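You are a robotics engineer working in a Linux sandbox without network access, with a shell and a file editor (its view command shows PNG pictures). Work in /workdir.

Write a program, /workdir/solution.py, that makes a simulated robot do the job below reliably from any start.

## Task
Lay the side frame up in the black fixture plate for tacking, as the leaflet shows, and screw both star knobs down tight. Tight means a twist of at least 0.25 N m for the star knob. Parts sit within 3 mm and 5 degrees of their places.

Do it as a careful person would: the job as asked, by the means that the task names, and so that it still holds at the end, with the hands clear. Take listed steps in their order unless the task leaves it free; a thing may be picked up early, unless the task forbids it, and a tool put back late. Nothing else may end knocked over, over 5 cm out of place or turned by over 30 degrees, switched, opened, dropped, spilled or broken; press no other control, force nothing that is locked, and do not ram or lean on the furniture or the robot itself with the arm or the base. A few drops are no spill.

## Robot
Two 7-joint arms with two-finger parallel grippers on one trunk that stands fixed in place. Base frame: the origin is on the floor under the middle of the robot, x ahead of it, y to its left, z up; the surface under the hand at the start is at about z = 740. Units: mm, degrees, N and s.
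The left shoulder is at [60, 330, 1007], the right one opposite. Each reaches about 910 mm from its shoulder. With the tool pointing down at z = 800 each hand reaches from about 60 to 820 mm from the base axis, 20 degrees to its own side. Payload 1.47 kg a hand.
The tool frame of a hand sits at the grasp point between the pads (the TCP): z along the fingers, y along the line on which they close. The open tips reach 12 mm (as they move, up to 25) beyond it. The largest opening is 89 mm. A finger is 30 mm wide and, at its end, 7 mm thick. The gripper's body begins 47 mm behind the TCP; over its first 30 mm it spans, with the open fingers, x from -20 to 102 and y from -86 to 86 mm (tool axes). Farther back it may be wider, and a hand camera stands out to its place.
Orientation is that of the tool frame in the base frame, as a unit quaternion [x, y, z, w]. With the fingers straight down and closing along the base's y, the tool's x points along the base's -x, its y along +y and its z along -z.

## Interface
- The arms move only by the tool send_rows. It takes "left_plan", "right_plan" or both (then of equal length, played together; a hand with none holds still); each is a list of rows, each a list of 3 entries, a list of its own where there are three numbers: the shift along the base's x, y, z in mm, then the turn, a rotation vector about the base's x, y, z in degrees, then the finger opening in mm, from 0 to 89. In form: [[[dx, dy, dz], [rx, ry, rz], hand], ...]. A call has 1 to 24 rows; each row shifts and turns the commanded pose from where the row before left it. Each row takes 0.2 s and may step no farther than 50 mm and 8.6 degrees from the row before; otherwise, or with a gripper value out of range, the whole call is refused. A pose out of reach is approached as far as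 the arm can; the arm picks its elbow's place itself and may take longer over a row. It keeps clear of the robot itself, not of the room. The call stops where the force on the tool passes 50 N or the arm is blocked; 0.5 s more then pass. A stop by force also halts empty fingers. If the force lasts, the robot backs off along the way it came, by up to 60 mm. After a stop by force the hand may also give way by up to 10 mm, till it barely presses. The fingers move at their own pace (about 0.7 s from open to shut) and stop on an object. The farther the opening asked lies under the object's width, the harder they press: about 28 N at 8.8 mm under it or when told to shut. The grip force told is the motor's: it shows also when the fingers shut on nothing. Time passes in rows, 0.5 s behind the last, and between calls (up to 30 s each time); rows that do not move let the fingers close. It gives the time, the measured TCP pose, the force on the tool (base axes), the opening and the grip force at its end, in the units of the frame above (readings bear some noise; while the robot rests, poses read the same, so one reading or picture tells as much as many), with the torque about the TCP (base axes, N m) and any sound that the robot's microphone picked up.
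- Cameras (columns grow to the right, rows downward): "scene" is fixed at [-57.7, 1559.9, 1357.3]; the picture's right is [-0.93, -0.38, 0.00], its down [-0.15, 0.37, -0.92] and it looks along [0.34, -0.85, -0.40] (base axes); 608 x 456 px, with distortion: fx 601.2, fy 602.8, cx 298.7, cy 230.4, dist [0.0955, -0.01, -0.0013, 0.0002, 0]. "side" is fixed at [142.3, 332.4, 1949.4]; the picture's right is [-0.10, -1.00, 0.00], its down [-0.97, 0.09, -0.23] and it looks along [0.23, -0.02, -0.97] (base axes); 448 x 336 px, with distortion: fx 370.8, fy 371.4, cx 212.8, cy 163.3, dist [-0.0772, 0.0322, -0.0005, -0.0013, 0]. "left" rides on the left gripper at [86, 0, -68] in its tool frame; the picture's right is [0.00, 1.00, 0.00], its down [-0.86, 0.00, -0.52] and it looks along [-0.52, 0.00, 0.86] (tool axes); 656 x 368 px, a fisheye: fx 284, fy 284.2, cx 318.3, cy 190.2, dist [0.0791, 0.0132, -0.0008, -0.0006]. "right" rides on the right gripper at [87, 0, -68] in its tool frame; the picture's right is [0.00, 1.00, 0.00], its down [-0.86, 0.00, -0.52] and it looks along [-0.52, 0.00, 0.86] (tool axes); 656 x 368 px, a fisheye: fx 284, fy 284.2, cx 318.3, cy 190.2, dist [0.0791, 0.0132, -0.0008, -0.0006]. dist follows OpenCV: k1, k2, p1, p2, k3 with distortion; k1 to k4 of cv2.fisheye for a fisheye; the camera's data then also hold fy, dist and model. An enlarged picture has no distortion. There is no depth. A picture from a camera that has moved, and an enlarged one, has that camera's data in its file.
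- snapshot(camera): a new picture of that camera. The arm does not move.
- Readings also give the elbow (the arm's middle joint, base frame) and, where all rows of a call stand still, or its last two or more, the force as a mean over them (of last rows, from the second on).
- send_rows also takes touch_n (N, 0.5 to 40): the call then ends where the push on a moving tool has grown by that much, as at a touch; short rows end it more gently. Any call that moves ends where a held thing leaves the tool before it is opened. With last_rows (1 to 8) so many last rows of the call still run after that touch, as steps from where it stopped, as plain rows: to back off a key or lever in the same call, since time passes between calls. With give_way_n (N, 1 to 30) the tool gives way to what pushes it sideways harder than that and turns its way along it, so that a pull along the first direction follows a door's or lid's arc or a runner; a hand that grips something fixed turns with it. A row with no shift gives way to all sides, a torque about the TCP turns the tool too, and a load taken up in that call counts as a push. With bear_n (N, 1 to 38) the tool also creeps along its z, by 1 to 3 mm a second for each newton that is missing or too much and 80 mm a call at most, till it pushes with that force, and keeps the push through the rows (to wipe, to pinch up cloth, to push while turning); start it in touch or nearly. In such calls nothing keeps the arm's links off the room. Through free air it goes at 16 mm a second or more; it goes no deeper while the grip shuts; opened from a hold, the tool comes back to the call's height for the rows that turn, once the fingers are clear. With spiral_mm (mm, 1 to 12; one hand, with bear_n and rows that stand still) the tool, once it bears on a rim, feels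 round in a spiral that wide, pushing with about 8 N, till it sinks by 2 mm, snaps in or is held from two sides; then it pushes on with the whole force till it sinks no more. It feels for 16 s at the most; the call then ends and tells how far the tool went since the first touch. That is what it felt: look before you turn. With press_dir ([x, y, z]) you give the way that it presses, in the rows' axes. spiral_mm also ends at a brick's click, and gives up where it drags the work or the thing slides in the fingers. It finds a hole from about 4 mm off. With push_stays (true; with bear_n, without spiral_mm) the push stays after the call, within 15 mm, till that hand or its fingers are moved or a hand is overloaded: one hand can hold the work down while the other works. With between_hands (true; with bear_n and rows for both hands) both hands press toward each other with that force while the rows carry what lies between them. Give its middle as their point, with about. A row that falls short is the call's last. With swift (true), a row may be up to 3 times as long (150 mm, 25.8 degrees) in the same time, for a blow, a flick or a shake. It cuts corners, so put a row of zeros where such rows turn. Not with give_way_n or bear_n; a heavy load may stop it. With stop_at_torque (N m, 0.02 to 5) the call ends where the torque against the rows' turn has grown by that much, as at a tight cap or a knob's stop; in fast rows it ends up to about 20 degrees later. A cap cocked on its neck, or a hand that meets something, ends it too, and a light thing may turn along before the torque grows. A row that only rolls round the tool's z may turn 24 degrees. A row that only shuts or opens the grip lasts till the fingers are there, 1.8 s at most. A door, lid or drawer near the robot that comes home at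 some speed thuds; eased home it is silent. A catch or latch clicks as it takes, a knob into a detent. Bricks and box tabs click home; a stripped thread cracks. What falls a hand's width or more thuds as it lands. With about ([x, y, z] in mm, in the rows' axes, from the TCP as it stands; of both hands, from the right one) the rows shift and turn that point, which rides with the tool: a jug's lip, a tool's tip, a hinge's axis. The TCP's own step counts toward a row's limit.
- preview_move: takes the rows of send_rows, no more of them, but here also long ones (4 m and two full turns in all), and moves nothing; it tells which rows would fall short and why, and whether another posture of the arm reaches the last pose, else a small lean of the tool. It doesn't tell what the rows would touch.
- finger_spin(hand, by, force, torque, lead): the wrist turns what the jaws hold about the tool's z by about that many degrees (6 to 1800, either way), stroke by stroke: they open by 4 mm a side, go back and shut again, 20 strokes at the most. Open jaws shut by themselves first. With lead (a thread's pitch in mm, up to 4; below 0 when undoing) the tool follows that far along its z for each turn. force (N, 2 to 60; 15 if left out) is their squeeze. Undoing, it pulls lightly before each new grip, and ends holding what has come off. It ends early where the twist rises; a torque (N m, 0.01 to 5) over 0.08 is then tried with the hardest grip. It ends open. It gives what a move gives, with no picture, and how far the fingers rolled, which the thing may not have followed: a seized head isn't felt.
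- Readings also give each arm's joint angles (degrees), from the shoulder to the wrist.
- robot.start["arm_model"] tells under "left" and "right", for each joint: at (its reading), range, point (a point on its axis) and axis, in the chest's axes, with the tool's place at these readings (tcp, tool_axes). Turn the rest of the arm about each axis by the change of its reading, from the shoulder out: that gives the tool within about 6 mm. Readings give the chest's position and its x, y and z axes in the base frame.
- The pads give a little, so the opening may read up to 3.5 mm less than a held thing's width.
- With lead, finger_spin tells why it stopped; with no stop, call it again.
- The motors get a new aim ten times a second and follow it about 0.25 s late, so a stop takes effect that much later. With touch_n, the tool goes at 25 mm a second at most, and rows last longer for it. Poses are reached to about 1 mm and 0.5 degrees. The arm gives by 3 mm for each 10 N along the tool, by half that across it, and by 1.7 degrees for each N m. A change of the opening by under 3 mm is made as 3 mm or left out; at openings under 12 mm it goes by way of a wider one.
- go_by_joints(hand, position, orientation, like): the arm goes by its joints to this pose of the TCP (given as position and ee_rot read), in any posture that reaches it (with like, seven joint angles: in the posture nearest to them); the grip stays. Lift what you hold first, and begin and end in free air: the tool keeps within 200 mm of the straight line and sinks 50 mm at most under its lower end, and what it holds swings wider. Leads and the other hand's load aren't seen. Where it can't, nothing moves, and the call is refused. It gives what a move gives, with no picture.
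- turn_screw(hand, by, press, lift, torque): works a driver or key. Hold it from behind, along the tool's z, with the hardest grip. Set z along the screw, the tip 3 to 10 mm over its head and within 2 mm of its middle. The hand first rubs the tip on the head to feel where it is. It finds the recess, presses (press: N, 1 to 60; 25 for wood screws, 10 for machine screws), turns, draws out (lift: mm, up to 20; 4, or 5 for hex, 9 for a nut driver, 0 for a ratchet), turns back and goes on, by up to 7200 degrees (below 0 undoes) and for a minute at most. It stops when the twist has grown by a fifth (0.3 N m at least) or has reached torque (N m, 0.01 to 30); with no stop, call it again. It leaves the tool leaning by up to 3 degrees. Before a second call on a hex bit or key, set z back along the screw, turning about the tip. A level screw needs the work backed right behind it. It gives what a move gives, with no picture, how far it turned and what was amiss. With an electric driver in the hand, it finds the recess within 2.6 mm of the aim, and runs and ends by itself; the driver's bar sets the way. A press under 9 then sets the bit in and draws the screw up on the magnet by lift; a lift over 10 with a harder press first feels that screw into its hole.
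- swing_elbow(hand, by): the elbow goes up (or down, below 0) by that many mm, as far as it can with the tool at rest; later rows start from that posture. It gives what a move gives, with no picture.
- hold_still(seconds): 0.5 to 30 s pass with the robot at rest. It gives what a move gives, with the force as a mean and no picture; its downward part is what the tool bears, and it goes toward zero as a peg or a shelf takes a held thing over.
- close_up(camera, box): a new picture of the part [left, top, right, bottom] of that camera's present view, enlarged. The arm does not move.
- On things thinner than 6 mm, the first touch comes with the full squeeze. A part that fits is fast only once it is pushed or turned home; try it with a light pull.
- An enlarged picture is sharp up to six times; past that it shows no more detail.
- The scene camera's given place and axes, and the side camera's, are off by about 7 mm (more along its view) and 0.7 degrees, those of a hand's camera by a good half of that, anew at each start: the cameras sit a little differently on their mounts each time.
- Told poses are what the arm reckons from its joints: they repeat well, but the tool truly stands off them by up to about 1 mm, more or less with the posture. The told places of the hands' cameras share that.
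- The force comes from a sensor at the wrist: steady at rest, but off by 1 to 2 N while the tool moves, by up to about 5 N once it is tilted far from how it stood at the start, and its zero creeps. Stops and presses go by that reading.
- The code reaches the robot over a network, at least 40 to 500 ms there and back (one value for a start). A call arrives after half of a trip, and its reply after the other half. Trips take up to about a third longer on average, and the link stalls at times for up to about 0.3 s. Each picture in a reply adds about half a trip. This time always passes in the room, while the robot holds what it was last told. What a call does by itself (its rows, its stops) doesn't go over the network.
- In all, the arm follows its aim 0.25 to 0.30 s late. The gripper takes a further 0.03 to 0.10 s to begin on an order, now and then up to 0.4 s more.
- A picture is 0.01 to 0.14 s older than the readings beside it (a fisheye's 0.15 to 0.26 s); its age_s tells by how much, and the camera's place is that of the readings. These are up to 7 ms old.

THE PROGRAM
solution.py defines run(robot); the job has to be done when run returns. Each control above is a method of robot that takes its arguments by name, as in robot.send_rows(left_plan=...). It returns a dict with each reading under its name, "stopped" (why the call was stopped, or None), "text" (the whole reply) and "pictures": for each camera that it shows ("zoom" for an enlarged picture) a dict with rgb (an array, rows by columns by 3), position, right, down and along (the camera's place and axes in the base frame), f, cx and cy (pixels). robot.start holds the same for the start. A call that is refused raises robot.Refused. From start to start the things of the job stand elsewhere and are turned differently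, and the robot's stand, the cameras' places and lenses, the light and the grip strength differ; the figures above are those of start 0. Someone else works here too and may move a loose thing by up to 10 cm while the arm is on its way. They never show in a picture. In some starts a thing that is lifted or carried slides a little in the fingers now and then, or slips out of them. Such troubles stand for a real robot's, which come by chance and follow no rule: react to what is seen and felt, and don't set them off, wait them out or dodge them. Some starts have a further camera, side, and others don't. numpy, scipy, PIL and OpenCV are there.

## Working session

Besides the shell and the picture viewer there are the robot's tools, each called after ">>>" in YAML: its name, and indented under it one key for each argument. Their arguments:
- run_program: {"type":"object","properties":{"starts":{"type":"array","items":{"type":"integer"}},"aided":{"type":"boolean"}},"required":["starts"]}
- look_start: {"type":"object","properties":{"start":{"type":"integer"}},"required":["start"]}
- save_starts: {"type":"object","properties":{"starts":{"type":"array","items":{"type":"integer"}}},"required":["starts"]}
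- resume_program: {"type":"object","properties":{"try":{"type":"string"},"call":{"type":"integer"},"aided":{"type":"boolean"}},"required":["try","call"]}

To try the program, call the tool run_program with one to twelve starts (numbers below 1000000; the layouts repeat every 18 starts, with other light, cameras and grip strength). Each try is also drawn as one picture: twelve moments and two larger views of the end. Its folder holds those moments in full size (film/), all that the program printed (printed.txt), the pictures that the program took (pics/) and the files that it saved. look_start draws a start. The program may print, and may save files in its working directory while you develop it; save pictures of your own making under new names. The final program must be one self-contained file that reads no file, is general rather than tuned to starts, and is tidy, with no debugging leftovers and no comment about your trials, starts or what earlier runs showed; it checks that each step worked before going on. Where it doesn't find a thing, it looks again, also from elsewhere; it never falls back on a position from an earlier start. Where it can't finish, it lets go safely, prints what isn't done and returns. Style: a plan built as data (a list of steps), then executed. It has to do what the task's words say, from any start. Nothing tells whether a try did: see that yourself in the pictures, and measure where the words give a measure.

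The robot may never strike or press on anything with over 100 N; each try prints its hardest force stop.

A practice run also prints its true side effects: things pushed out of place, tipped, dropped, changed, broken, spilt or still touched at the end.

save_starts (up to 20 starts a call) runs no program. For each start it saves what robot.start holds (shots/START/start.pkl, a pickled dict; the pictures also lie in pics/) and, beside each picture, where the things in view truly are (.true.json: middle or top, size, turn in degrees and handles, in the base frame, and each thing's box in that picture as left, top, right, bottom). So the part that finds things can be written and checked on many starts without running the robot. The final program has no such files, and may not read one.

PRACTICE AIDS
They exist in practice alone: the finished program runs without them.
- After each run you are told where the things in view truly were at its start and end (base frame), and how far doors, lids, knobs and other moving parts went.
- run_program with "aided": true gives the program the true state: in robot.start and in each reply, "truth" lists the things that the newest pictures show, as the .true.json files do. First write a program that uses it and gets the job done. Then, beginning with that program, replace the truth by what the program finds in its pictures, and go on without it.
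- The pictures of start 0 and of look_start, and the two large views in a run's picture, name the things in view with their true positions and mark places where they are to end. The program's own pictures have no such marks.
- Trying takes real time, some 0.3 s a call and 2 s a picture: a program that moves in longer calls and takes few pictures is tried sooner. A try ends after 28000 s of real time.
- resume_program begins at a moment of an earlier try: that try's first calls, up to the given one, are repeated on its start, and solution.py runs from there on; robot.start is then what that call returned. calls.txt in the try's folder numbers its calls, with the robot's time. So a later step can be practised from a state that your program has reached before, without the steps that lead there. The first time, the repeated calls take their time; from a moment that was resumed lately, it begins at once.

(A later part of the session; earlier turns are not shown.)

```bash
cd /workdir && cat src/i_job.py
```

```text
# ---------------------------------------------------------------- the job

# Where the cameras look, in the plate's frame: x, y, yaw from the arm's bearing, tilt.
CALIBRATION = {
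    "left": [(60, 130, 310, 0), (-60, 130, 220, 10), (0, 0, 180, 31), (-60, -130, 140, 10), (60, -130, 50, 0)],
    "right": [(50, -140, 310, 0), (-60, 0, 200, 25), (-60, -140, 140, 10), (0, -60, 50, 0)]}
# Points of the bench to look at, in the plate's frame; the right hand takes their mirror images.
SURVEY = [(-170, 150), (-120, 480), (140, 430)]
SECOND_SURVEY = [(120, 100), (-200, 0), (-200, 320), (0, 300), (-150, 620), (100, 620), (280, 330)]


class Scout:
    """Finds things with the hand cameras, and keeps the list of them."""

    def __init__(self, robot):
        self.left, self.right = self.hands = [Hand(robot, "left"), Hand(robot, "right")]
        self.working = self.right
        self.bench = Bench(self.hands)
        self.plates = {}  # the plate's pose as each hand reckons it

    def use(self, hand):
        """Only one hand at a time is over the middle of the bench."""
        if self.working is not hand:
            self.working.park(self.bench.relief())
            self.working = hand
        return hand

    def look_down(self, hand, point, away, twist=180, tilt=31):
        yaw = hand.chain.polar(np.array(point))[0] + twist
        return self.use(hand).look_at(point, away, self.bench.relief(), yaw, tilt)

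    def find_plate(self):
        """Looks for the plate till a view shows all three seats, so that one pose plainly stands out."""
        for x, y in ((500, 230), (550, 50), (500, 430), (400, 150)):
            views = [self.look_down(self.left, [x, y, BENCH], 460, 270)]
            peaks = candidates(views, PLATE, Chart([x - 300, y - 350], [x + 300, y + 350], 3), BENCH, [])
            if peaks and peaks[0][0] > 1.2 * max([0.4] + [score for score, _ in peaks[1:]]):
                return fit(views, PLATE.edges, peaks[0][1], [14, 14, 0, 0, 0, 3]), views
        raise Trouble("the fixture plate was not found")

    def find_leaflet(self, views, plate):
        chart = Chart(plate[:2, 3] + [115, -550], plate[:2, 3] + [400, 550], 3)
        poses = [fit(views, LEAFLET.edges, pose, [10, 25, 0, 0, 0, 3])
                 for _, pose in candidates(views, LEAFLET, chart, BENCH, [])[:4]]
        return max(poses, key=lambda pose: support(views, LEAFLET.edges, pose)[0], default=None)

    def survey(self):
        """Finds the plate, calibrates both hand cameras on it and lists all that stands on the bench."""
        for hand in self.hands:
            hand.straighten(self.bench.relief())
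        pose, first = self.find_plate()
        plate, leaflet, seen = Thing(PLATE, pose), Thing(LEAFLET, frame(170) @ pose), []
        self.bench.fixed += [plate, leaflet]
        for hand, views in ((self.left, first), (self.right, [])):
            views += [self.look_down(hand, apply(plate.pose, [x, y, 25]), 250, twist, tilt)
                      for x, y, twist, tilt in CALIBRATION[hand.side]]
            self.plates[hand], hand.mount = calibrate(views, plate.pose)
            if support(views, PLATE.edges, self.plates[hand])[0] < 0.5:
                raise Trouble(f"the {hand.side} camera's pictures of the plate do not agree")
            plate.pose = self.plates[self.left]
            seen += views + [self.look_down(hand, apply(plate.pose, [x, y * hand.chain.sense, 0]), 450)
                             for x, y in SURVEY]
        self.bench.map_outline(seen)
        pose = self.find_leaflet(seen, plate.pose)
        if pose is not None:
            leaflet.pose = pose
        self.bench.fixed += self.bench.find(seen, RACK, 1, self.bench.outline, BENCH)
        self.take_stock(seen)
        self.search()

    def loose(self, part):
        return [thing for thing in self.bench.loose if thing.shape is part.shape]

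    def missing(self):
        """How many parts of each kind are not accounted for."""
        shapes = [thing.shape for thing in self.bench.fixed + self.bench.loose]
        counts = {part.shape: count - shapes.count(part.shape) for part, count in STOCK.items()}
        return {shape: count for shape, count in counts.items() if count}

    def plate_outline(self):
        return apply(self.plates[self.left], PLATE.solids[0][:4])[:, :2]

    def strays(self):
        """The loose things that lie tipped or on the plate."""
        return [thing for thing in self.bench.loose if thing.tipped or thing.pose[2, 3] > BENCH + 1]

    def take_stock(self, views):
        """Lists the missing parts that these views show standing on the bench or on the plate."""
        for outline, base in ((self.bench.outline, BENCH), (self.plate_outline(), PLATE_TOP)):
            for shape, count in self.missing().items():
                self.bench.loose += self.bench.find(views, shape, count, outline, base)

    def nearest_hand(self, point):
        return min(self.hands, key=lambda hand: abs(hand.chain.polar(point)[1] - 450) - 150 * (hand is self.working))

    def look_round(self, shape, spot):
        """Looks at something strange from several sides, and lists it if it is a thing of this shape."""
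        hand, views = self.nearest_hand(spot), []
        for twist, tilt in ((300, 0), (180, 0), (180, 31), (60, 0)):
            with suppress(Trouble):
                views.append(self.look_down(hand, spot, 230 + shape.radius, twist, tilt))
        if len(views) > 1:
            self.take_stock(views)
            thing = shape in self.missing() and self.bench.find_fallen(views, shape, spot)
            if thing:
                self.bench.loose.append(thing)

    def search(self):
        """Looks for the missing parts where they were last, and then all over the bench.

        It breaks off at a stray part, since that may lie on the others.
        """
        bench, visited, strays = self.bench, [], self.strays()
        stops = [(self.nearest_hand(lead), np.r_[lead[:2], BENCH]) for lead in bench.leads[::-1]]
        stops += [(hand, apply(self.plates[self.left], [x, y * hand.chain.sense, 0]))
                  for hand in sorted(self.hands, key=lambda hand: hand is not self.working)
                  for x, y in SECOND_SURVEY + SURVEY]
        for hand, point in stops:
            if not self.missing() or self.strays() != strays:
                break
            with suppress(Trouble):
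                view = self.look_down(hand, point, 380)
                self.take_stock([view])
                bench.strike_off(view)
                for shape in 2 * list(self.missing()):
                    if shape in self.missing() and self.strays() == strays:
                        spot = bench.strange_spot(view, shape, point, [at for seen, at in visited if seen is shape])
                        if spot is not None:
                            visited.append((shape, spot))
                            self.look_round(shape, spot)
        if not self.missing() or self.strays() == strays:
            bench.leads.clear()

    def refit(self, view, thing, shift):
        pose = fit([view], thing.shape.edges, thing.pose, leeway(thing.shape, shift))
        if support([view], thing.shape.edges, pose)[0] < 0.4:
            self.bench.forget(thing)
            raise Lost(f"the {thing.shape.name} is no longer where it was", thing.pose)
        thing.pose = pose

    def inspect(self, move):
        """Looks at a thing and its neighbours from above before reaching for it."""
        thing, shape = move.thing, move.thing.shape
        view = self.use(move.hand).look_at(apply(thing.pose, [0, 0, shape.level]), 200 + 0.55 * shape.radius,
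                                           self.bench.relief(), heading(thing.pose @ move.reach))
        self.refit(view, thing, 5)
        if self.bench.strike_off(view):
            raise Trouble(f"something near the {shape.name} has been moved")

    def sight(self, hand, shape, seat):
        """The pose of the part that lies on or about this seat, or None."""
        for (turn, tilt), spread in zip(((0, 20), (90, 5), (-90, 5)), (4, 8, 12)):
            view = hand.look_at(apply(seat, [0, 0, shape.level]), 190 + 0.55 * shape.radius, self.bench.relief(),
                                heading(hand.pose) + turn, tilt)
            pose = fit([view], shape.edges, seat, leeway(shape, spread))
            if support([view], shape.edges, pose)[0] > 0.42:
                return pose
        return None


class Planner(Scout):
    """Chooses what to take next, with which hand and how."""

    def move_to(self, thing, seats_for, step=None):
        relief = self.bench.relief(without=[thing])
        moves = [best_move(hand, thing, seats_for(hand), relief, step) for hand in self.hands]
        return cheapest(move and replace(move, cost=move.cost + 8 * (move.hand is self.right)) for move in moves)

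    def direct_move(self, step, thing):
        if thing.tipped or thing.shape is not step.part.shape:
            return None
        return self.move_to(thing, lambda hand: alike(thing.shape, self.plates[hand] @ step.place), step)

    def built(self, steps):
        return [Thing(step.part.shape, self.plates[self.left] @ step.place) for step in steps]

    def free_seats(self, hand, thing):
        """Free places on the bench where this hand can take the thing with ease, the nearest first."""
        part, relief = HANDLING[thing.shape], self.bench.relief(without=[thing], adding=self.built(PLAN))
        points, grip = cloud(part.shape.solids) + [0, 0, 16], part.grips[0][1]
        near, far, margin = (340, 540, 80) if thing.tipped else (290, 640, 50)
        spots = [frame(x, y, BENCH) for x, y in product(range(200, 760, 25), range(-500, 950, 25))]
        spots = [spot for spot in spots if near < hand.chain.polar(spot[:3, 3])[1] < far
                 and apart(spot, thing.pose) > 30 and relief.lift(apply(spot, [[0, 0, 16]])) < 0]
        seats = (spot @ frame(yaw=yaw) for spot in sorted(spots, key=lambda spot: apart(spot, thing.pose))
                 for yaw in range(0, 360, 30))
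        return list(islice((
            seat for seat in seats if relief.lift(apply(seat, points)) < 0
            and all(within(self.bench.outline, corner) > margin for corner in apply(seat, part.shape.corners))
            and finger_room(part, seat @ grip, relief)[0] == 0 and can_work_at(hand, seat @ grip, relief)), 200))

    def aside_move(self, thing):
        """Sets a thing down where the left hand takes it with ease; a tipped one is first turned upright."""
        seats = lru_cache(lambda hand: self.free_seats(hand, thing))
        move = self.move_to(thing, lambda hand: seats(hand if thing.tipped else self.left))
        return move and replace(move, cost=move.cost + DETOUR)

    def ease(self, thing, without=(), adding=()):
        """The cost of taking the thing, if the bench were so changed."""
        relief = self.bench.relief([thing, *without], adding)
        return min(cost_of(next(picks(hand, thing, relief), None)) for hand in self.hands)

    def hemmed_in_later(self, step):
        """A part that is easy to take now, but will not be once the frame stands beside it."""
        plate = self.plate_outline()
        for thing in self.bench.loose:
            earlier = list(takewhile(lambda other: other.part.shape is not thing.shape, PLAN))
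            near = max(within(plate, corner) for corner in apply(thing.pose, thing.shape.corners)) > -45
            if near and step in earlier and not thing.tipped:
                gone = [other for other in self.bench.loose if other.shape in {done.part.shape for done in earlier}]
                later = self.ease(thing, gone, self.built(earlier))
                if later > AWKWARD and self.ease(thing) < min(later - DETOUR, 2 * AWKWARD):
                    return thing
        return None

    def clearing_moves(self, thing):
        """Moves that set aside a neighbour of the thing, each with the cost of taking the thing afterwards."""
        for other in self.bench.loose:
            if 0 < apart(other.pose, thing.pose) < other.shape.radius + thing.shape.radius + 40:
                after = self.ease(thing, [other])
                move = after < self.ease(thing) - DETOUR and self.aside_move(other)
                if move:
                    yield replace(move, cost=move.cost + after)

    def choose(self, step, things):
        """The move that takes one of the things to the step's place, or else prepares that."""
        move = cheapest(self.direct_move(step, thing) for thing in things)
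        if cost_of(move) > AWKWARD:
            move = cheapest([move] + [self.aside_move(thing) for thing in things if not (move and thing.set_aside)])
        if cost_of(move) > AWKWARD + DETOUR:
            move = cheapest([move] + [other for thing in things for other in self.clearing_moves(thing)])
        return move

    def next_move(self, step):
        """Strays come first, then what the frame would hem in, then the step's own part."""
        move = self.choose(step, self.strays())
        hemmed_in = not move and self.hemmed_in_later(step)
        return move or hemmed_in and self.aside_move(hemmed_in) or self.choose(step, self.loose(step.part))


class Job(Planner):
    """Carries the steps out."""

    def __init__(self, robot):
        super().__init__(robot)
        self.placed = {}  # for each step the thing in its place, and the hand that put it there
        self.tight = set()

    def pick(self, move):
        hand, thing, relief = self.use(move.hand), move.thing, self.bench.relief()
        hand.snags.append(thing.pose @ move.reach)
        near = backed_off(thing.pose @ move.reach)
        rise = max(30, relief.lift(apply(near, hand_cloud(Hand.WIDE, move.opening))))
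        hand.travel(raised(near, rise), relief)
        if not thing.tipped:
            self.refit(hand.look(), thing, 4)
        goal = thing.pose @ move.reach
        hand.move(raised(backed_off(goal), rise))
        hand.set_fingers(move.opening)
        hand.feel([backed_off(goal), goal], 8)
        if hand.pose[2, 3] > goal[2, 3] + 3:
            if thing.tipped:
                self.bench.forget(thing)
            raise Lost(f"the fingers met something on their way to the {thing.shape.name}", goal)
        hand.settle(goal)
        self.bench.forget(thing)
        hand.grasp(move.part, goal, move.grip)

    def put(self, hand, seat, entry):
        """Brings the held part over its seat and feels it home."""
        hand.travel(hand.holding_at(raised(seat, entry + 22)), self.bench.relief())
        for _ in range(3):
            over = hand.holding_at(raised(seat, entry + 10))
            hand.move(over)
            hand.settle(over)
            if hand.lower(seat):
                return
            if entry:
                hand.feel_round()
                if hand.lower(seat):
                    return
            hand.move(raised(hand.pose, entry + 14 - hand.height_over(seat)), 10)
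        raise Trouble(f"the {hand.part.shape.name} did not go home")

    def lay(self, hand, seat, release):
        """Sets the held part down on the bench."""
        shape = hand.part.shape
        hand.travel(hand.holding_at(raised(seat, 35)), self.bench.relief())
        hand.feel([hand.holding_at(raised(seat, -10))], 5, 3)
        if lean(seat) < 1:
            self.bench.loose.append(Thing(shape, seat, set_aside=True))
        else:
            self.bench.leads.append(seat[:3, 3])
        hand.release(release)
        hand.snags.clear()
        if abs(hand.pose[2, 1]) > 0.3:  # a finger is under the part
            hand.move(hand.pose @ frame(z=-30), 6)
        hand.rise(self.bench.relief(adding=[Thing(shape, seat)]))

    def let_go(self, move):
        """Leaves the held part in its place; a knob is first screwed down."""
        hand, step, thing = move.hand, move.step, Thing(move.thing.shape, move.seat)
        self.bench.fixed.append(thing)
        self.placed[step] = thing, hand
        if step.travel:
            thing.pose = self.plates[hand] @ raised(step.place, -step.travel)
            hand.screw_down((thing.pose @ move.grip)[2, 3])
            self.tight.add(step)
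        hand.release(move.release)
        hand.snags.clear()
        hand.rise(self.bench.relief())

    def fetch(self, step):
        """Makes one move towards having the step's part in its place."""
        if self.bench.leads or not self.loose(step.part):
            self.search()
        move = self.next_move(step)
        if move and not move.thing.tipped:
            self.inspect(move)
            move = self.choose(step, [move.thing]) if move.step else self.aside_move(move.thing)
        if not move:
            for thing in self.strays():
                self.bench.lose(thing)
            raise Trouble(f"no {step.part.shape.name} can be taken")
        self.pick(move)
        move.hand.rise(self.bench.relief())
        if move.step:
            self.put(move.hand, move.seat, step.part.entry)
            self.let_go(move)
        else:
            self.lay(move.hand, move.seat, move.release)

    def check(self, step):
        """Tells whether the part sits in its place; if it lies askew or is not tight, it is set right."""
        thing, hand = self.placed[step]
        shape, seat = thing.shape, self.plates[hand] @ raised(step.place, -step.travel)
        seen = self.sight(self.use(hand), shape, seat)
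        if seen is None:
            self.bench.forget(self.placed.pop(step)[0])
            self.tight.discard(step)
            raise Lost(f"the {shape.name} is not in its place", seat)
        turned = abs(heading(inverse(seat) @ seen)) if shape.period > 60 else 0
        if apart(seen, seat) < 2.6 and turned < 3.5 and (step in self.tight or not step.travel):
            return True
        thing.pose = raised(seen, step.travel / 2)
        seat = thing.pose if shape.period <= 60 else seat
        move = best_move(hand, thing, [seat], self.bench.relief(without=[thing]), step)
        if move is None:
            raise Trouble(f"the {shape.name} cannot be set right")
        self.pick(move)
        if not step.travel:
            hand.feel([hand.holding_at(seat)], 10, 1)
        self.let_go(move)
        return False

    def set_down(self, hand):
        """Lays what the hand holds on a free place of the bench."""
        part, grip, relief = hand.part, inverse(hand.held), self.bench.relief()
        _, _, rest = min(part.grips, key=lambda known: distance(known[1], grip))
        hand.rise(relief)
        for place in self.free_seats(hand, Thing(part.shape, hand.pose @ hand.held)):
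            crowding, release = finger_room(part, raised(place @ rest @ grip, 6), relief)
            if crowding < DETOUR and can_work_at(hand, place @ rest @ grip, relief):
                self.lay(hand, place @ rest, release)
                return
        raise Trouble(f"there is no place to set the {part.shape.name} down")

    def free_hand(self):
        hand = self.working
        if hand.part:
            self.set_down(hand)
        elif hand.opening < hand.gap - 3:
            hand.release(min(hand.gap + 11, Hand.WIDE))
        hand.rise(self.bench.relief())

    def carry_out(self, step):
        for _ in range(14):
            try:
                self.free_hand()
                if step not in self.placed:
                    self.fetch(step)
                if step in self.placed and self.check(step):
                    return
            except Trouble as trouble:
                print(f"{step}: {trouble}")
                if isinstance(trouble, Lost):
                    self.bench.leads.append(trouble.where)
        raise Trouble(f"too many tries at the {step}")

    def stand_clear(self):
        with suppress(Trouble):
            self.free_hand()
        with suppress(Trouble):
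            self.working.park(self.bench.relief())


def run(robot):
    job, steps = Job(robot), PLAN + LOOK_OVER
    try:
        job.survey()
        while steps:
            job.carry_out(steps[0])
            steps = steps[1:]
    except Trouble as trouble:
        print(f"Stopped: {trouble}. Not done:", ", ".join(map(str, dict.fromkeys(steps))))
    job.stand_clear()
```

```bash
cd /workdir && cat src/g_bench.py src/h_plan.py
```

```text
# ---------------------------------------------------------------- the bench

class Bench:
    """What is known to stand where."""

    def __init__(self, hands):
        self.fixed = [Thing(COLUMN, frame(*hand.chain.shoulder[:2], BENCH)) for hand in hands]
        self.loose = []
        self.leads = []  # points near which a missing part was last known to be
        self.outline = None

    def relief(self, without=(), adding=()):
        return Relief([thing for thing in (*self.fixed, *self.loose, *adding) if thing not in without], self.outline)

    def map_outline(self, views):
        chart = Chart([100, -800], [1100, 1100], 4)
        green = ndimage.binary_opening(chart.picture(views, "green", BENCH)[0] > 0.6, iterations=3)
        labels, _ = ndimage.label(green)
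        top = np.argwhere(labels == np.argmax(np.bincount(labels[green])))
        self.outline = cv2.convexHull((chart.low + chart.step * top).astype(np.float32))[:, 0]

    def forget(self, thing):
        self.fixed, self.loose = ([other for other in things if other is not thing]
                                  for things in (self.fixed, self.loose))

    def lose(self, thing):
        """Forgets a thing, so that it is looked for anew from where it was."""
        self.forget(thing)
        self.leads.append(apply(thing.pose, thing.shape.middle))

    def strike_off(self, view):
        """Forgets the loose things that ought to be in plain view, but are not there; tells whether it did."""
        count = len(self.loose)
        for thing in self.loose:
            edges, ray = thing.shape.edges, unit(view.pose[:3, 3] - thing.pose[:3, 3])
            if not thing.tipped and ray[2] > 0.8 and support([view], edges, thing.pose)[1] > 0.55:
                if support([view], edges, fit([view], edges, thing.pose, leeway(thing.shape, 5)))[0] < 0.4:
                    self.lose(thing)
        return len(self.loose) < count

    def find(self, views, shape, count, outline, base):
        """Up to count things of this shape, not yet known, that stand freely within the outline at this height."""
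        chart = Chart(outline.min(axis=0) - 60, outline.max(axis=0) + 60, 2)
        taken = [solid for thing in self.fixed + self.loose for solid in thing.solids if solid[:, 2].max() > base + 2]
        peaks = [pose for _, pose in candidates(views, shape, chart, base, taken) if within(outline, pose[:3, 3]) > -15]
        results = [examine(views, shape, pose) for pose in peaks[:count + 6]]
        found = []
        for sureness, pose in sorted(results, key=lambda result: -result[0]):
            if sureness > 0.55 and len(found) < count:
                if self.relief(adding=found).height(apply(pose, shape.edges[:, 0])).max() < base + 2:
                    found.append(Thing(shape, pose))
        return found

    def masks(self, views, shape):
        return [strangeness(view, self.fixed + self.loose, self.outline, shape.tints[0]) for view in views]

    def strange_spot(self, view, shape, centre, but):
        """Where the view most plainly shows something unknown of the shape's colour, or None."""
        points, strange = strange_points([view], self.masks([view], shape), self.relief(), centre, 300)
        points, strange = points[::5], strange[::5] - np.linalg.norm(points[::5, :2] - centre[:2], axis=1) / 1500
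        for spot in but:
            strange[np.linalg.norm(points[:, :2] - spot[:2], axis=1) < 45] = 0
        return points[np.argmax(strange)] if strange.max() > 0.45 else None

    def find_fallen(self, views, shape, spot):
        """The thing of this shape that lies about the spot in any pose, or None."""
        pose, sureness = fit_any_pose(views, self.masks(views, shape), shape, self.relief(), spot)
        if sureness < 0.35:
            return None
        flat = frame(*pose[:2, 3], BENCH, heading(pose))
        is_flat = np.linalg.norm(apply(pose, shape.corners) - apply(flat, shape.corners), axis=1).max() < 4
        return Thing(shape, flat) if is_flat else Thing(shape, pose, tipped=True)


# ---------------------------------------------------------------- the plan

@dataclass(eq=False)
class Part:
    """How a kind of part is taken where it stands flat."""
    shape: Shape
    width: float           # between the pads
    spots: list            # (cost, x, y, height of the fingertips, yaw of the tool) in its own frame
    tilts: tuple
    entry: float = 0.0     # how far above its place it first meets the pin, stud or hole
    gives: tuple = ()      # (cost, yaw, roll): turns that the shutting fingers may give it

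    @cached_property
    def grips(self):
        """(cost, the tool's pose in the part's frame, the part's pose when it is set down); the first is wanted."""
        grips, back = [], frame(z=15 - fingertip(self.width))
        for (cost, x, y, low, yaw), tilt in product(self.spots, self.tilts):
            z = low + 15 * (np.cos(np.radians(tilt)) + abs(np.sin(np.radians(tilt))))
            grips.append((cost + abs(tilt) / 3 + 3 * (tilt < 0), pointing_down(x, y, z, yaw, tilt) @ back, np.eye(4)))
        return grips

    def reaches(self, grip):
        """The poses from which the shutting fingers bring the part into this grip, each with a cost."""
        tip = frame(*apply(grip, [0, 0, fingertip(self.width)]), heading(grip))
        for cost, yaw, roll in ((0, 0, 0), *self.gives):
            lift = (self.width / 2 + 10) * abs(np.sin(np.radians(roll)))
            yield cost, frame(z=lift, yaw=yaw) @ tip @ frame(roll=roll) @ inverse(tip) @ grip


@dataclass(eq=False)
class Pinch(Part):
    """How a part is taken where it lies tipped; a spot is (cost, x, y, z, yaw, roll) between the pads."""
    tilts: tuple = tuple(range(-170, 180, 10))
    leans: tuple = (0, 20, 40)     # how far from upright it may be set down
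    depths: tuple = (12, 7, 3)     # how far the fingertips reach beyond the spot
    sides: tuple = (0, 10, -10)    # how far the pads' middle lies beside it

    @cached_property
    def grips(self):
        grips, tip, hand = [], fingertip(self.width), hand_cloud(self.width, self.width + 6)
        for (cost, *spot, yaw, roll), tilt, depth, side in product(self.spots, self.tilts, self.depths, self.sides):
            grip = frame(*spot, yaw, roll=roll) @ DOWN @ frame(pitch=tilt) @ frame(side, 0, depth - tip)
            x, y, z = apply(inverse(grip), self.shape.points).T
            cost += max(self.depths) - depth + abs(side) / 2
            if np.any((abs(x) < 17) & (z < tip + 1) & (abs(y) > self.width / 2 + 2.5) | (abs(x) < 115) & (z < -42)):
                continue
            slant = np.degrees(np.arccos(np.clip(-grip[2, 2], -1, 1)))
            for left in self.leans:
                rest = nudge(np.r_[0, 0, 0, left * unit(np.cross(UP, grip[:3, 2]))])
                rest = raised(rest, -apply(rest, self.shape.corners)[:, 2].min())
                if abs(slant - left) < 52 and apply(rest @ grip, hand)[:, 2].min() > 1.5:
                    grips.append((cost + abs(slant - left) / 8 + left / 2, grip, rest))
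                    break
        return grips


def along(low, *offsets):
    """Spots along a part's x axis; a positive offset leaves its middle on the camera's side."""
    return [(cost, offset, 0, low, 0) for cost, offset in ((0, 0), *offsets)]


def across(z, offsets=(0,), yaws=(0,), rolls=(0,)):
    return [(abs(x) / 3, x, 0, z, yaw, roll) for x, yaw, roll in product(offsets, yaws, rolls)]


ROLLS = ((14, 0, 10), (14, 0, -10))
PINS = Part(PIN, 10, [(0, 0, 0, 38, 0), (3, 0, 0, 47, 0)], (0, 15, -15, 27, -27, 38), 18)
RAILS = Part(RAIL, 40, along(18, (8, 15), (8, -15)), (0, 12, -12, 24), 58, ROLLS)
TUBES = Part(TUBE, 40, along(20, (1, -22), (2, 22), (6, -36)), (0, 12, -12, 24, -24), 40, ROLLS)
GUSSETS = Part(GUSSET, 4, [(abs(y) / 5, 31.9, y, 5.5, yaw) for y in (0, 15, -15) for yaw in (90, -90)],
               (0, 10, -10, 20, -20), 18)
BARS = Part(BAR, 22, along(2.5, (8, 18), (10, -18), (18, 35), (35, 55)), (0, 10, -10, 20, -20, 30, 40), 36, ROLLS)
COLLARS = Part(COLLAR, 25, along(2.5, (4, 7), (4, -7), (12, 10), (12, -10)), (0, 10, -10, 19, -19, -27), 22)
KNOBS = Part(KNOB, 38.3, along(4, (4, 6), (4, -6)), (0, 10, -10, 20, -20, -28), 0,
             ((4, 12, 0), (4, -12, 0), (7, 22, 0), (7, -22, 0)))
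HANDLING = {part.shape: part for part in (PINS, RAILS, TUBES, GUSSETS, BARS, COLLARS, KNOBS)}

PINCHES = [Pinch(PIN, 22, across(22), leans=(0, 97)),
           Pinch(PIN, 10, [(z / 8, 0, 0, z, 0, 0) for z in (35, 45, 55, 70)], leans=(0, 97)),
           Pinch(PIN, 12, [(10, 0, 0, 8, 0, 0)], leans=(97,)),
           Pinch(RAIL, 40, across(20, (0, 20, -20, 40, -40), rolls=(0, 90)), depths=(4, -2, -8), sides=(0,)),
           Pinch(TUBE, 40, across(20, (0, 20, -20, 40, -40), rolls=(0, 90)), depths=(4, -2, -8), sides=(0,)),
           Pinch(GUSSET, 4, [(abs(y) / 5, 31.9, y, 18, yaw, 0) for y in (0, 20, -20) for yaw in (90, -90)]),
           Pinch(BAR, 22, across(7, (0, 20, -20, 40, -40, 60, -60)), depths=(8, 4, 1), sides=(0,)),
           Pinch(BAR, 14, across(7, (0, 20, -20, 40, -40), rolls=(90,)), depths=(4, 0, -4), sides=(0,)),
           Pinch(COLLAR, 25, across(6)),
           Pinch(KNOB, 40, across(17, yaws=(0, 30)), leans=(0, 15, 48, 90))]


@dataclass(eq=False)
class Step:
    """A part goes to its place in the plate's frame; a knob is then screwed down by travel."""
    part: Part
    place: np.ndarray
    travel: float = 0.0

    def __str__(self):
        return f"{self.part.shape.name} ({self.place[0, 3]:.0f}, {self.place[1, 3]:.0f})"


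PLAN = ([Step(PINS, frame(80 * x, 140 * y, 7)) for x, y in CORNERS]
        + [Step(RAILS, frame(x, 0, 33, 90)) for x in (80, -80)]
        + [Step(TUBES, frame(0, y, 33)) for y in SEATS]
        + [Step(GUSSETS, frame(80 * x, 140 * y, 73, np.degrees(np.arctan2(-y, -x)))) for x, y in CORNERS]
        + [Step(BARS, frame(0, y, 73)) for y in STUDS]
        + [Step(COLLARS, frame(0, y, 87)) for y in STUDS]
        + [Step(KNOBS, frame(0, y, 109), travel=10) for y in STUDS])
# The gussets can still swing on their pins, so they are looked over once more at the end.
LOOK_OVER = [step for step in PLAN if step.part is GUSSETS]
# Large parts are looked for first, so that their ends and corners are not taken for small ones.
STOCK = {part: sum(step.part is part for step in PLAN) for part in (RAILS, TUBES, GUSSETS, BARS, COLLARS, KNOBS, PINS)}


# ---------------------------------------------------------------- ways to take and lay a part

CROWDING = {-1: np.inf, 0: 40, 1.5: 14, 3: 5, 6: 1.5, 9: 0, 21: 0}  # the cost of a margin round the fingers
AWKWARD = 22  # the cost from which a detour may pay
DETOUR = 14


@dataclass
class Move:
    """One way to take a thing and bring it to a seat."""
    cost: float
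    hand: Hand
    thing: Thing
    part: Part
    reach: np.ndarray         # the tool's pose in the thing's frame, as it lies
    grip: np.ndarray          # the same, once it is held
    opening: float
    seat: np.ndarray          # the thing's pose when it is let go; for a mere pick, relative to what it stands on
    release: float = 0.0
    step: Step = None         # the step that it completes, unless it only sets the thing aside


def cheapest(moves):
    return min(filter(None, moves), key=lambda move: move.cost, default=None)


def cost_of(move):
    return move.cost if move else np.inf


def finger_room(part, tool, relief):
    """The cost of opening and shutting the fingers at this pose, and the opening to use."""
    return min((extra + CROWDING[relief.room(apply(tool, hand_cloud(part.width, part.width + play)))],
                part.width + play) for extra, play in ((0, 11), (4, 6)))


def alike(shape, pose):
    """All the poses in which the thing would look the same."""
    return [pose @ frame(yaw=yaw) for yaw in np.arange(0, 360, shape.period or 15)]


def backed_off(tool):
    """The pose just above the tool's from which it can come down without moving across the pads."""
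    way = UP - tool[2, 1] * tool[:3, 1]
    return frame(*25 * way / way[2]) @ tool


def can_work_at(hand, tool, relief):
    """Whether the hand reaches this pose, and can open wide above it."""
    lift = relief.lift(apply(tool, hand_cloud(Hand.WIDE)))
    return lift < 130 < hand.chain.headroom(tool) and hand.chain.solve(tool) is not None


def picks(hand, thing, relief, centred=False):
    """The ways for this hand to take the thing, the cheapest first."""
    shape, moves = thing.shape, []
    parts = [part for part in PINCHES if part.shape is shape] if thing.tipped else [HANDLING[shape]]
    grips = [(part, cost + extra, reach, grip, rest) for part in parts for cost, grip, rest in part.grips
             for extra, reach in part.reaches(grip)
             if not (centred and lean(grip) + apart(grip, np.eye(4)) > 1)]
    for (part, cost, reach, grip, rest), turn in product(grips, alike(shape, np.eye(4))):
        tool = thing.pose @ turn @ reach
        if tool[2, 2] < -0.52 and abs(tool[2, 1]) < 0.45 and hand.chain.headroom(tool) > 130:
            crowding, opening = finger_room(part, tool, relief)
            cost += crowding + abs(hand.chain.roll_for(tool)) / 100
            cost += thing.tipped * (lean(tool) / 8 + 30 * abs(tool[2, 1]))
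            cost += DETOUR * sum(distance(tool, snag) < 35 for snag in hand.snags)
            moves.append(Move(cost, hand, thing, part, turn @ reach, grip, opening, rest))
    return (move for move in sorted(moves, key=cost_of)
            if move.cost < np.inf and can_work_at(hand, thing.pose @ move.reach, relief))


def best_move(hand, thing, places, relief, step=None):
    """The cheapest way for this hand to bring the thing to one of the places, or None."""
    to_screw, chain, best = bool(step and step.travel), hand.chain, None
    for pick in islice(picks(hand, thing, relief, to_screw), 400):
        if pick.cost >= cost_of(best):
            break
        roll = 130 * chain.sense if to_screw else chain.roll_for(thing.pose @ pick.reach)
        for place in places:
            seat = place @ pick.seat
            tool = seat @ pick.grip
            cost = pick.cost + abs(chain.roll_for(tool) - roll) / (10 if to_screw else 150)
            if not step:  # a part that stays tipped is best taken up again if it points across the arm
                cost += apart(seat, thing.pose) / 100 + 30 * abs(seat[:2, 2] @ unit(seat[:2, 3] - chain.shoulder[:2]))
            if cost < cost_of(best) and chain.headroom(tool) > 130:
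                crowding, release = finger_room(pick.part, tool, relief)
                if cost + crowding < cost_of(best) and can_work_at(hand, tool, relief):
                    best = replace(pick, cost=cost + crowding, seat=seat, release=release, step=step)
    return best
```

```bash
cd /workdir && cat src/c_view.py src/f_tipped.py
```

```text
# ---------------------------------------------------------------- pictures

EYE = frame(86, 0, -68)
GREEN = np.array([80.0, 125.0, 100.0])


def fingertip(opening):
    """How far the tips reach beyond the TCP."""
    return np.interp(opening, [0, 20, 40, 60, 75, 89], [24.5, 25.2, 24, 21, 17, 12])


def gripper(opening):
    """The hand as boxes in the tool frame: fingers, links and body, then four that its camera cannot see."""
    tip, half = fingertip(opening), opening / 2
    steps = [(30, 7, 0, 9), (30, 13, 9, 40), (30, 18, 40, 48)]
    steps += [(30 if k < 2 else 16, 18 + (34 - opening / 9) * (k + 1) / 4, 48 + (4 + opening / 21) * k, 90)
              for k in range(4)]
    boxes = [prism(oblong(wide, thick, 0, side * (half + thick / 2)), tip - back, tip - front)
             for side in (1, -1) for wide, thick, front, back in steps]
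    return boxes + [prism(oblong(60, 104, 5), -120, -47),
                    prism(oblong(30, 50, 83), -100, -64), prism(oblong(76, 50, 73), -110, -76),
                    prism(oblong(30, 70, -42), -120, -80), prism(oblong(100, 100), -290, -120)]


def ramp(value, low, high):
    return np.clip((value - low) / (high - low), 0, 1)


def sample(image, pixels):
    pixels = pixels.astype(np.float32)
    return cv2.remap(image, pixels[..., 0], pixels[..., 1], cv2.INTER_LINEAR)


class View:
    """An enlarged picture of a hand camera, with the place that it was taken from."""

    def __init__(self, picture, tool, opening, mount):
        self.rgb = picture["rgb"].astype(np.float32)
        self.focal, self.centre = picture["f"], np.array([picture["cx"], picture["cy"]])
        self.told = frame(*picture["position"])
        axes = np.transpose([picture["right"], picture["down"], picture["along"]])
        self.told[:3, :3] = Rotation.from_matrix(axes).as_matrix()
        self.tool, self.opening = tool, opening
        self.tone = cv2.GaussianBlur(16 * np.sqrt(self.rgb + 4), (0, 0), 0.8)
        self.remount(mount)

    def remount(self, mount):
        """Applies the error of the camera's seat on the hand, and masks the hand out."""
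        self.pose = self.mounted(mount)
        clear = np.pad(np.ones(np.subtract(self.rgb.shape[:2], 8), np.float32), 4)
        for box in gripper(self.opening)[:-4]:
            self.paint(clear, apply(self.tool, np.c_[box[:, :2], np.maximum(box[:, 2], -70)]), 0)
        self.clear = clear

    def mounted(self, mount):
        eye = self.tool @ EYE
        return eye @ nudge(mount) @ inverse(eye) @ self.told

    def project(self, points, pose=None):
        pose = self.pose if pose is None else pose
        local = (points - pose[:3, 3]) @ pose[:3, :3]
        return local[..., :2] / np.maximum(local[..., 2:], 5) * self.focal + self.centre

    def paint(self, image, points, value):
        cv2.fillConvexPoly(image, cv2.convexHull(self.project(points).astype(np.int32)), value)

    def scale(self, pose):
        """Pixels to the millimetre at this pose."""
        return self.focal / np.linalg.norm(pose[:3, 3] - self.pose[:3, 3])

    def trace(self, edges):
        """The edges' pixels, their normals in the picture, and which of them are in sight."""
        pixels = self.project(edges[:, 0])
        along = unit(self.project(edges[:, 0] + 0.1 * edges[:, 1]) - pixels)
        shown = in_sight(edges, self.pose[:3, 3]) & (sample(self.clear, pixels[None])[0] > 0.9)
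        return pixels, along[:, ::-1] * [1, -1], shown

    def match(self, edges, reach):
        """The pixels to which the edges snap within reach, their normals, and which were found."""
        pixels, normals, shown = self.trace(edges)
        steps = np.arange(-reach - 1, reach + 1.1, 0.5)
        lines = pixels[:, None] + steps[:, None] * normals[:, None]
        profile = sum(sample(self.tone, lines + k * normals[:, None, ::-1] * [1, -1]) for k in (-1.5, 0, 1.5))
        slope, steps = np.linalg.norm(profile[:, 2:] - profile[:, :-2], axis=2) / 3, steps[1:-1]
        best = np.argmax((slope * np.exp(-0.5 * (steps / reach) ** 2))[:, 1:-1], axis=1) + 1
        before, peak, after = (slope[np.arange(len(best)), best + k] for k in (-1, 0, 1))
        found = shown & (peak >= before) & (peak >= after) & (peak > 5)
        offset = steps[best] + 0.25 * found * (before - after) / np.minimum(before - 2 * peak + after, -1e-6)
        return pixels + offset[:, None] * normals, normals, found

    def contrast(self, edges, poses):
        """How well the edges lie on the picture's own, for each of many poses."""
        pixels = self.project(apply_each(poses, edges[:, 0]))
        _, normals, shown = self.trace(moved(poses[len(poses) // 2], edges))
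        slope = np.linalg.norm(sample(self.tone, pixels + 1.5 * normals)
                               - sample(self.tone, pixels - 1.5 * normals), axis=2)
        return np.sum(slope / (slope + 30) * (sample(self.clear, pixels) > 0.9) * shown, axis=1)

    @cached_property
    def colours(self):
        """Soft masks of the colours, after balancing the picture on the green bench."""
        rgb = cv2.GaussianBlur(self.rgb, (0, 0), 0.8) + 6
        r, g, b = np.moveaxis(rgb, 2, 0)
        glare = ramp(np.minimum(r, g), 235, 255)
        bench = (g > 1.22 * r) & (g > 1.04 * b) & (b > 0.8 * r) & (g > 45)
        if bench.mean() > 0.02:
            tint = GREEN / np.median(rgb[bench], axis=0)
            rgb = rgb * (tint + (tint[1] - tint) * ramp(rgb.min(axis=2, keepdims=True), 215, 250))
        r, g, b = np.moveaxis(np.log(rgb), 2, 0)
        r, b = r - g, b - g
        grey = ramp(r, -0.30, -0.18) * ramp(r, 0.28, 0.18) * ramp(b, -0.40, -0.28) * ramp(b, 0.32, 0.2)
        return {"metal": grey * ramp(np.exp(g), 85, 125),
                "red": ramp(r, 0.2, 0.36) * ramp(np.exp(g + r), 40, 60) * ramp(b, -0.5, -0.3),
                "yellow": ramp(b - 0.3 * glare, -0.35, -0.6) * ramp(r, -0.3, -0.15) * ramp(np.exp(g), 50, 80),
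                "dark": ramp(np.exp(g), 85, 60) * ramp(r, -0.28, -0.16) * ramp(r, 0.3, 0.2),
                "blue": ramp(b, 0.25, 0.45),
                "green": ramp(r, -0.22, -0.32) * ramp(b, 0.1, -0.02),
                "lit": ramp(np.exp(g), 45, 75),
                "glare": glare}


def fit(views, edges, pose, spread, about=None):
    """Moves a pose till its edges lie on the pictures' edges.

    spread tells how far it may shift along and turn about the axes of the frame
    about (its own, if none is given).
    """
    about = pose if about is None else about
    spread, back = np.array(spread, float), inverse(about) @ pose
    free = np.flatnonzero(spread)
    arm = np.linalg.norm(moved(back, edges)[:, 0], axis=1).mean()
    counts = np.minimum(spread * np.repeat([1, np.radians(arm)], 3) * views[0].scale(pose) // 2.5, 9).astype(int)
    grid = np.array(list(product(*(np.arange(-n, n + 1) * s / max(n, 1) for n, s in zip(counts, spread)))))
    score = sum(view.contrast(edges, about @ nudge(grid) @ back) for view in views)
    six = grid[np.argmax(score * (1 - 0.03 * np.sum((grid[:, free] / spread[free]) ** 2, axis=1)))]

    def posed(values):
        six[free] = values
        return about @ nudge(six) @ back

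    def misses(values, matches):
        points = apply(posed(values), edges[:, 0])
        return np.concatenate([values / spread[free]] + [
            np.sum((view.project(points) - pixels) * normals, axis=1)[found]
            for view, (pixels, normals, found) in zip(views, matches)])

    values = six[free]
    for reach in (4, 2.5, 2):
        matches = [view.match(moved(posed(values), edges), reach) for view in views]
        values = least_squares(misses, values, args=(matches,), loss="cauchy", f_scale=reach / 4, max_nfev=12).x
    return posed(values)


def support(views, edges, pose):
    """The share of the edges in sight that the pictures bear out, and the share that is in sight."""
    edges = moved(pose, edges)
    shown = np.array([view.trace(edges)[2] for view in views])
    borne = []
    for view in views:
        pixels, _, found = view.match(edges, 3)
        misses = np.linalg.norm(pixels - view.project(edges[:, 0]), axis=1)
        borne.append(found & (misses < max(1.2, 0.65 * view.scale(pose))))
    return np.sum(borne) / max(shown.sum(), 1), shown.any(axis=0).mean()


class Chart:
    """A level grid over a part of the bench; rows run along x, columns along y."""

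    def __init__(self, low, high, step=1.5):
        self.low, self.step = np.array(low, float), step
        self.size = tuple(np.ceil((high - self.low) / step).astype(int))

    def cells(self, points):
        return (np.asarray(points)[..., :2] - self.low) / self.step

    def paint(self, image, points, value):
        outline = cv2.convexHull(np.round(16 * self.cells(points)[:, ::-1]).astype(np.int32))
        return cv2.fillConvexPoly(image, outline, float(value), cv2.LINE_8, 4)

    def picture(self, views, colour, z):
        """The colour's mask as all views together show it at this height, and where they show anything."""
        points = np.dstack([*(np.indices(self.size) * self.step + self.low[:, None, None]), np.full(self.size, z)])
        total, weight = np.zeros((2, *self.size), np.float32)
        for view in views:
            pixels, eye = view.project(points), view.pose[:3, 3]
            steep = (eye[2] - z) / np.linalg.norm(points - eye, axis=2)
            share = sample(view.clear, pixels) * steep ** 8
            if colour != "metal":
                share *= 1 - 0.95 * sample(view.colours["glare"], pixels)
            total += share * sample(view.colours[colour], pixels)
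            weight += share
        return total / np.maximum(weight, 1e-6), weight > 1e-3


def stencil(shape, yaw, step):
    """Weights that give the mean over the shape's faces less the mean over a band round them."""
    half = np.ceil((np.linalg.norm(np.vstack(shape.faces), axis=1).max() + 8) / step) * step
    chart = Chart([-half] * 2, np.full(2, half + step / 2), step / 3)
    inside = np.zeros(np.add(chart.size, 1), np.float32)
    for face in shape.faces:
        outline = face @ frame(yaw=yaw)[:2, :2].T + step / 3
        inside = np.abs(inside - chart.paint(np.zeros_like(inside), outline, 1))
    outside = cv2.distanceTransform((inside == 0).astype(np.uint8), cv2.DIST_L2, 3) * step / 3
    band = ((outside > 1) & (outside < 6)).astype(np.float32)
    count = int(round(2 * half / step)) + 1
    weights = cv2.resize(inside / inside.sum() - band / band.sum(), (count, count), interpolation=cv2.INTER_AREA)
    return 2 * weights / np.abs(weights).sum()


def candidates(views, shape, chart, base, taken):
    """Poses at which the views show the shape's colour in its outline, best first."""
    mask, _ = chart.picture(views, shape.colour, base + shape.level)
    for outline in taken:
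        chart.paint(mask, outline, 0)
    turns = wrap(np.arange(0, shape.period, np.degrees(7 / shape.radius)), shape.period) if shape.period > 60 else [0]
    best, best_turn = np.full((2, *chart.size), -1, np.float32)
    for turn in turns:
        score = cv2.filter2D(mask, -1, stencil(shape, turn, chart.step), borderType=cv2.BORDER_CONSTANT)
        best_turn[score > best] = turn
        best = np.maximum(best, score)
    peaks = np.argwhere((best == ndimage.maximum_filter(best, 13)) & (best > 0.3))
    return sorted(((float(best[i, j]), frame(*(chart.low + chart.step * np.array([i, j])), base, best_turn[i, j]))
                   for i, j in peaks), key=lambda peak: -peak[0])


def calibrate(views, plate):
    """The plate's pose, and the error of the camera's seat that makes all views of it agree."""
    def posed(values):
        return plate @ frame(values[0], values[1], 0, values[2])

    def misses(values, matches):
        points = apply(posed(values), PLATE.edges[:, 0])
        return np.concatenate([values[3:] / [6, 6, 6, 0.6, 0.6, 0.6]] + [
            np.sum((view.project(points, view.mounted(values[3:])) - pixels) * normals, axis=1)[found]
            for view, (pixels, normals, found) in zip(views, matches)])

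    values = np.zeros(9)
    for spread, reach in ((16, 8), (12, 6), (6, 4), (3, 3), (1, 2)):
        poses = [fit([view], PLATE.edges, posed(values), [spread, spread, 0, 0, 0, spread / 8]) for view in views]
        poses = [fit([view], PLATE.edges, pose, [2, 2, spread, 0, 0, 0]) for view, pose in zip(views, poses)]
        matches = [view.match(moved(pose, PLATE.edges), reach) for view, pose in zip(views, poses)]
        values = least_squares(misses, values, args=(matches,), loss="cauchy", f_scale=reach / 2.5).x
        for view in views:
            view.remount(values[3:])
    return posed(values), values[3:]


def likeness(view, shape, pose):
    """How much one view shows of the shape's colour inside its outline and not round it."""
    weights = stencil(shape, heading(pose), 1.5)
    half = 0.75 * (len(weights) - 1)
    chart = Chart(pose[:2, 3] - half, pose[:2, 3] + half + 0.75)
    return np.sum(weights * chart.picture([view], shape.colour, pose[2, 3] + shape.level)[0])


def leeway(shape, shift):
    """The spread for a fit of a thing that lies flat and is known to within shift."""
    turn = 0 if not shape.period else 30 if shape.period == 60 else np.degrees(1.3 * shift / shape.radius)
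    return [shift, shift, 0, 0, 0, turn]


def examine(views, shape, pose):
    """The pose as the best of the nearest views shows it, and how sure that is (0 to 1)."""
    def worth(view):
        ray = view.pose[:3, 3] - pose[:3, 3]
        return view.trace(moved(pose, shape.edges))[2].mean() * ray[2] / np.linalg.norm(ray)

    results = []
    for view in sorted(views, key=worth)[-3:]:
        fitted = fit([view], shape.edges, pose, leeway(shape, 5))
        borne, shown = support([view], shape.edges, fitted)
        results.append((borne * min(1, shown / 0.55) * min(1, likeness(view, shape, fitted) / 0.7), fitted))
    return max(results, key=lambda result: result[0])



# ---------------------------------------------------------------- parts that have fallen

def strangeness(view, things, outline, colour):
    """How much each pixel looks like an unknown thing of this colour; NaN where that cannot be told."""
    unsure, other, bench = range(3)
    expected = np.full(view.clear.shape, unsure, np.uint8)
    view.paint(expected, np.c_[outline, np.full(len(outline), BENCH)], bench)
    solids = [pair for thing in things for pair in zip(thing.solids, thing.shape.tints)]
    for solid, tint in sorted(solids, key=lambda pair: pair[0][:, 2].max()):
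        view.paint(expected, solid, unsure)
        if tint != colour:
            view.paint(expected, solid[solid[:, 2] > solid[:, 2].max() - 3], other)
    expected = cv2.erode(expected, np.ones((7, 7), np.uint8))
    off_green = (1 - view.colours["green"]) * (1 if colour == "dark" else 0.7 * view.colours["lit"])
    mask = np.maximum(view.colours[colour], off_green * (expected == bench))
    return np.where((expected != unsure) & (view.clear > 0), mask, np.nan).astype(np.float32)


def blurred(mask, size):
    known = ~np.isnan(mask)
    total, weight = (cv2.GaussianBlur(image, (0, 0), size) for image in (np.nan_to_num(mask), np.float32(known)))
    return np.where(known, total / np.maximum(weight, 0.5), np.nan)


def look_up(view, image, points):
    column, row = np.moveaxis(np.clip(view.project(points) + 0.5, 0, len(image) - 1).astype(int), -1, 0)
    return image[row, column]


def strange_points(views, masks, relief, centre, reach):
    """Points just above the known things round the centre, and how strange all the views find them."""
    steps = np.arange(-reach, reach, 4.0)
    points = np.array(np.meshgrid(centre[0] + steps, centre[1] + steps, np.arange(5, 50, 10.0))).reshape(3, -1).T
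    points[:, 2] += relief.height(points)
    values = np.array([look_up(view, blurred(mask, 3), points) for view, mask in zip(views, masks)])
    return points, np.nansum(values, axis=0) / np.maximum(np.sum(values >= 0, axis=0), 0.7 * len(views))


def outline_match(views, masks, shape, poses, depth):
    """For each pose, how much of its lines the pictures bear out at this depth, and how long they are."""
    points, stretches, fronts, backs = np.moveaxis(shape.lines, 1, 0)
    borne, length = np.zeros((2, len(poses)))
    for view, mask in zip(views, masks):
        p, e, rays = shape.drawing(apply_each(inverse(poses), view.pose[None, :3, 3])[:, 0])
        across = np.cross(stretches[e], rays)
        outward = depth * unit(across) * np.sign(np.sum(across * (fronts + backs)[e], axis=1, keepdims=True))
        sides = apply_each(poses[p], np.stack([points[e] - outward, points[e] + outward], axis=1))
        image = np.dstack([blurred(mask, 0.6 * depth * view.scale(poses[0])), view.tone, view.clear])
        values = look_up(view, image, sides)
        step, weight = values[:, 0] - values[:, 1], np.linalg.norm(across, axis=1) * values[:, :, 4].min(axis=1)
        contrast = 1 - 30 / (30 + np.linalg.norm(step[:, 1:4], axis=1))
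        parting = np.where(shape.owners[e] < 0, 0.6 * contrast, np.nan_to_num(step[:, 0]))
        borne += np.bincount(p, (parting + contrast) / 2 * weight, len(poses))
        length += np.bincount(p, weight, len(poses))
    return borne, length


def fit_any_pose(views, masks, shape, relief, centre):
    """The pose in which a thing of this shape best explains the masks, and how sure that is (0 to 1).

    Random poses through the strange points are bred on, with ever smaller changes. A pose
    counts for less if the thing would sag to some side before it met a support.
    """
    random, middle = np.random.default_rng(), frame(*shape.middle)
    body = random.permutation(shape.points)[:150]
    arms = np.linalg.norm(np.cross(np.eye(3)[:, None], body - shape.middle), axis=2).max(axis=1)

    def judged(poses, depth):
        points = apply_each(poses, body)
        gaps = points[..., 2] - relief.height(points) + 1
        lifts = np.maximum(-gaps.min(axis=1), 0)
        sides = (points - apply_each(poses, shape.middle[None]))[..., :2] @ disc(1, count=8).T > -4
        sag = np.where(sides, gaps[..., None], 100).min(axis=1).max(axis=1) + lifts
        poses[:, 2, 3] += lifts
        borne, length = outline_match(views, masks, shape, poses, depth)
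        return borne * (1 - 0.3 * ramp(sag, 2 + depth, 15 + 4 * depth)) - length * 0.3 / max(depth / 2, 1)

    seeds, strange = strange_points(views, masks, relief, centre, arms.max() + 40)
    weights = strange.astype(float) ** 6 + 1e-12
    poses = np.tile(np.eye(4), (20000, 1, 1))
    poses[:, :3, :3] = Rotation.from_quat(random.normal(size=(len(poses), 4))).as_matrix()
    heights = np.ptp(apply_each(poses, shape.corners)[..., 2], axis=1)
    poses = poses[np.argsort(heights - random.exponential(25, len(poses)))[:4000]]
    poses[:, :3, 3] = (random.choice(seeds, len(poses), p=weights / weights.sum())
                       - apply_each(poses, random.choice(body, (len(poses), 1)))[:, 0])
    poses = poses[np.argsort(-judged(poses, 5))[:24]]
    for depth in np.geomspace(6, 0.9, 30):
        changes = random.normal(size=(len(poses) * 40, 6)) * depth * np.r_[1.5, 1.5, 1.5, np.degrees(2 / arms)]
        changes *= random.random(changes.shape) < 0.5
        changes[::40] = 0
        brood = np.repeat(poses, 40, axis=0) @ middle @ nudge(changes) @ inverse(middle)
        scores = judged(brood, depth).reshape(-1, 40)
        best = np.argsort(-scores.max(axis=1))[:max(6, len(poses) - 1)]
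        poses = brood[40 * best + scores.argmax(axis=1)[best]]
    borne, length = outline_match(views, masks, shape, poses[:1], 1.5)
    poses = [poses[0] @ middle @ frame(roll=roll) @ inverse(middle) for roll in shape.rolls]
    return max(poses, key=lambda pose: pose[2, 2]), borne[0] / max(length[0], 1)
```

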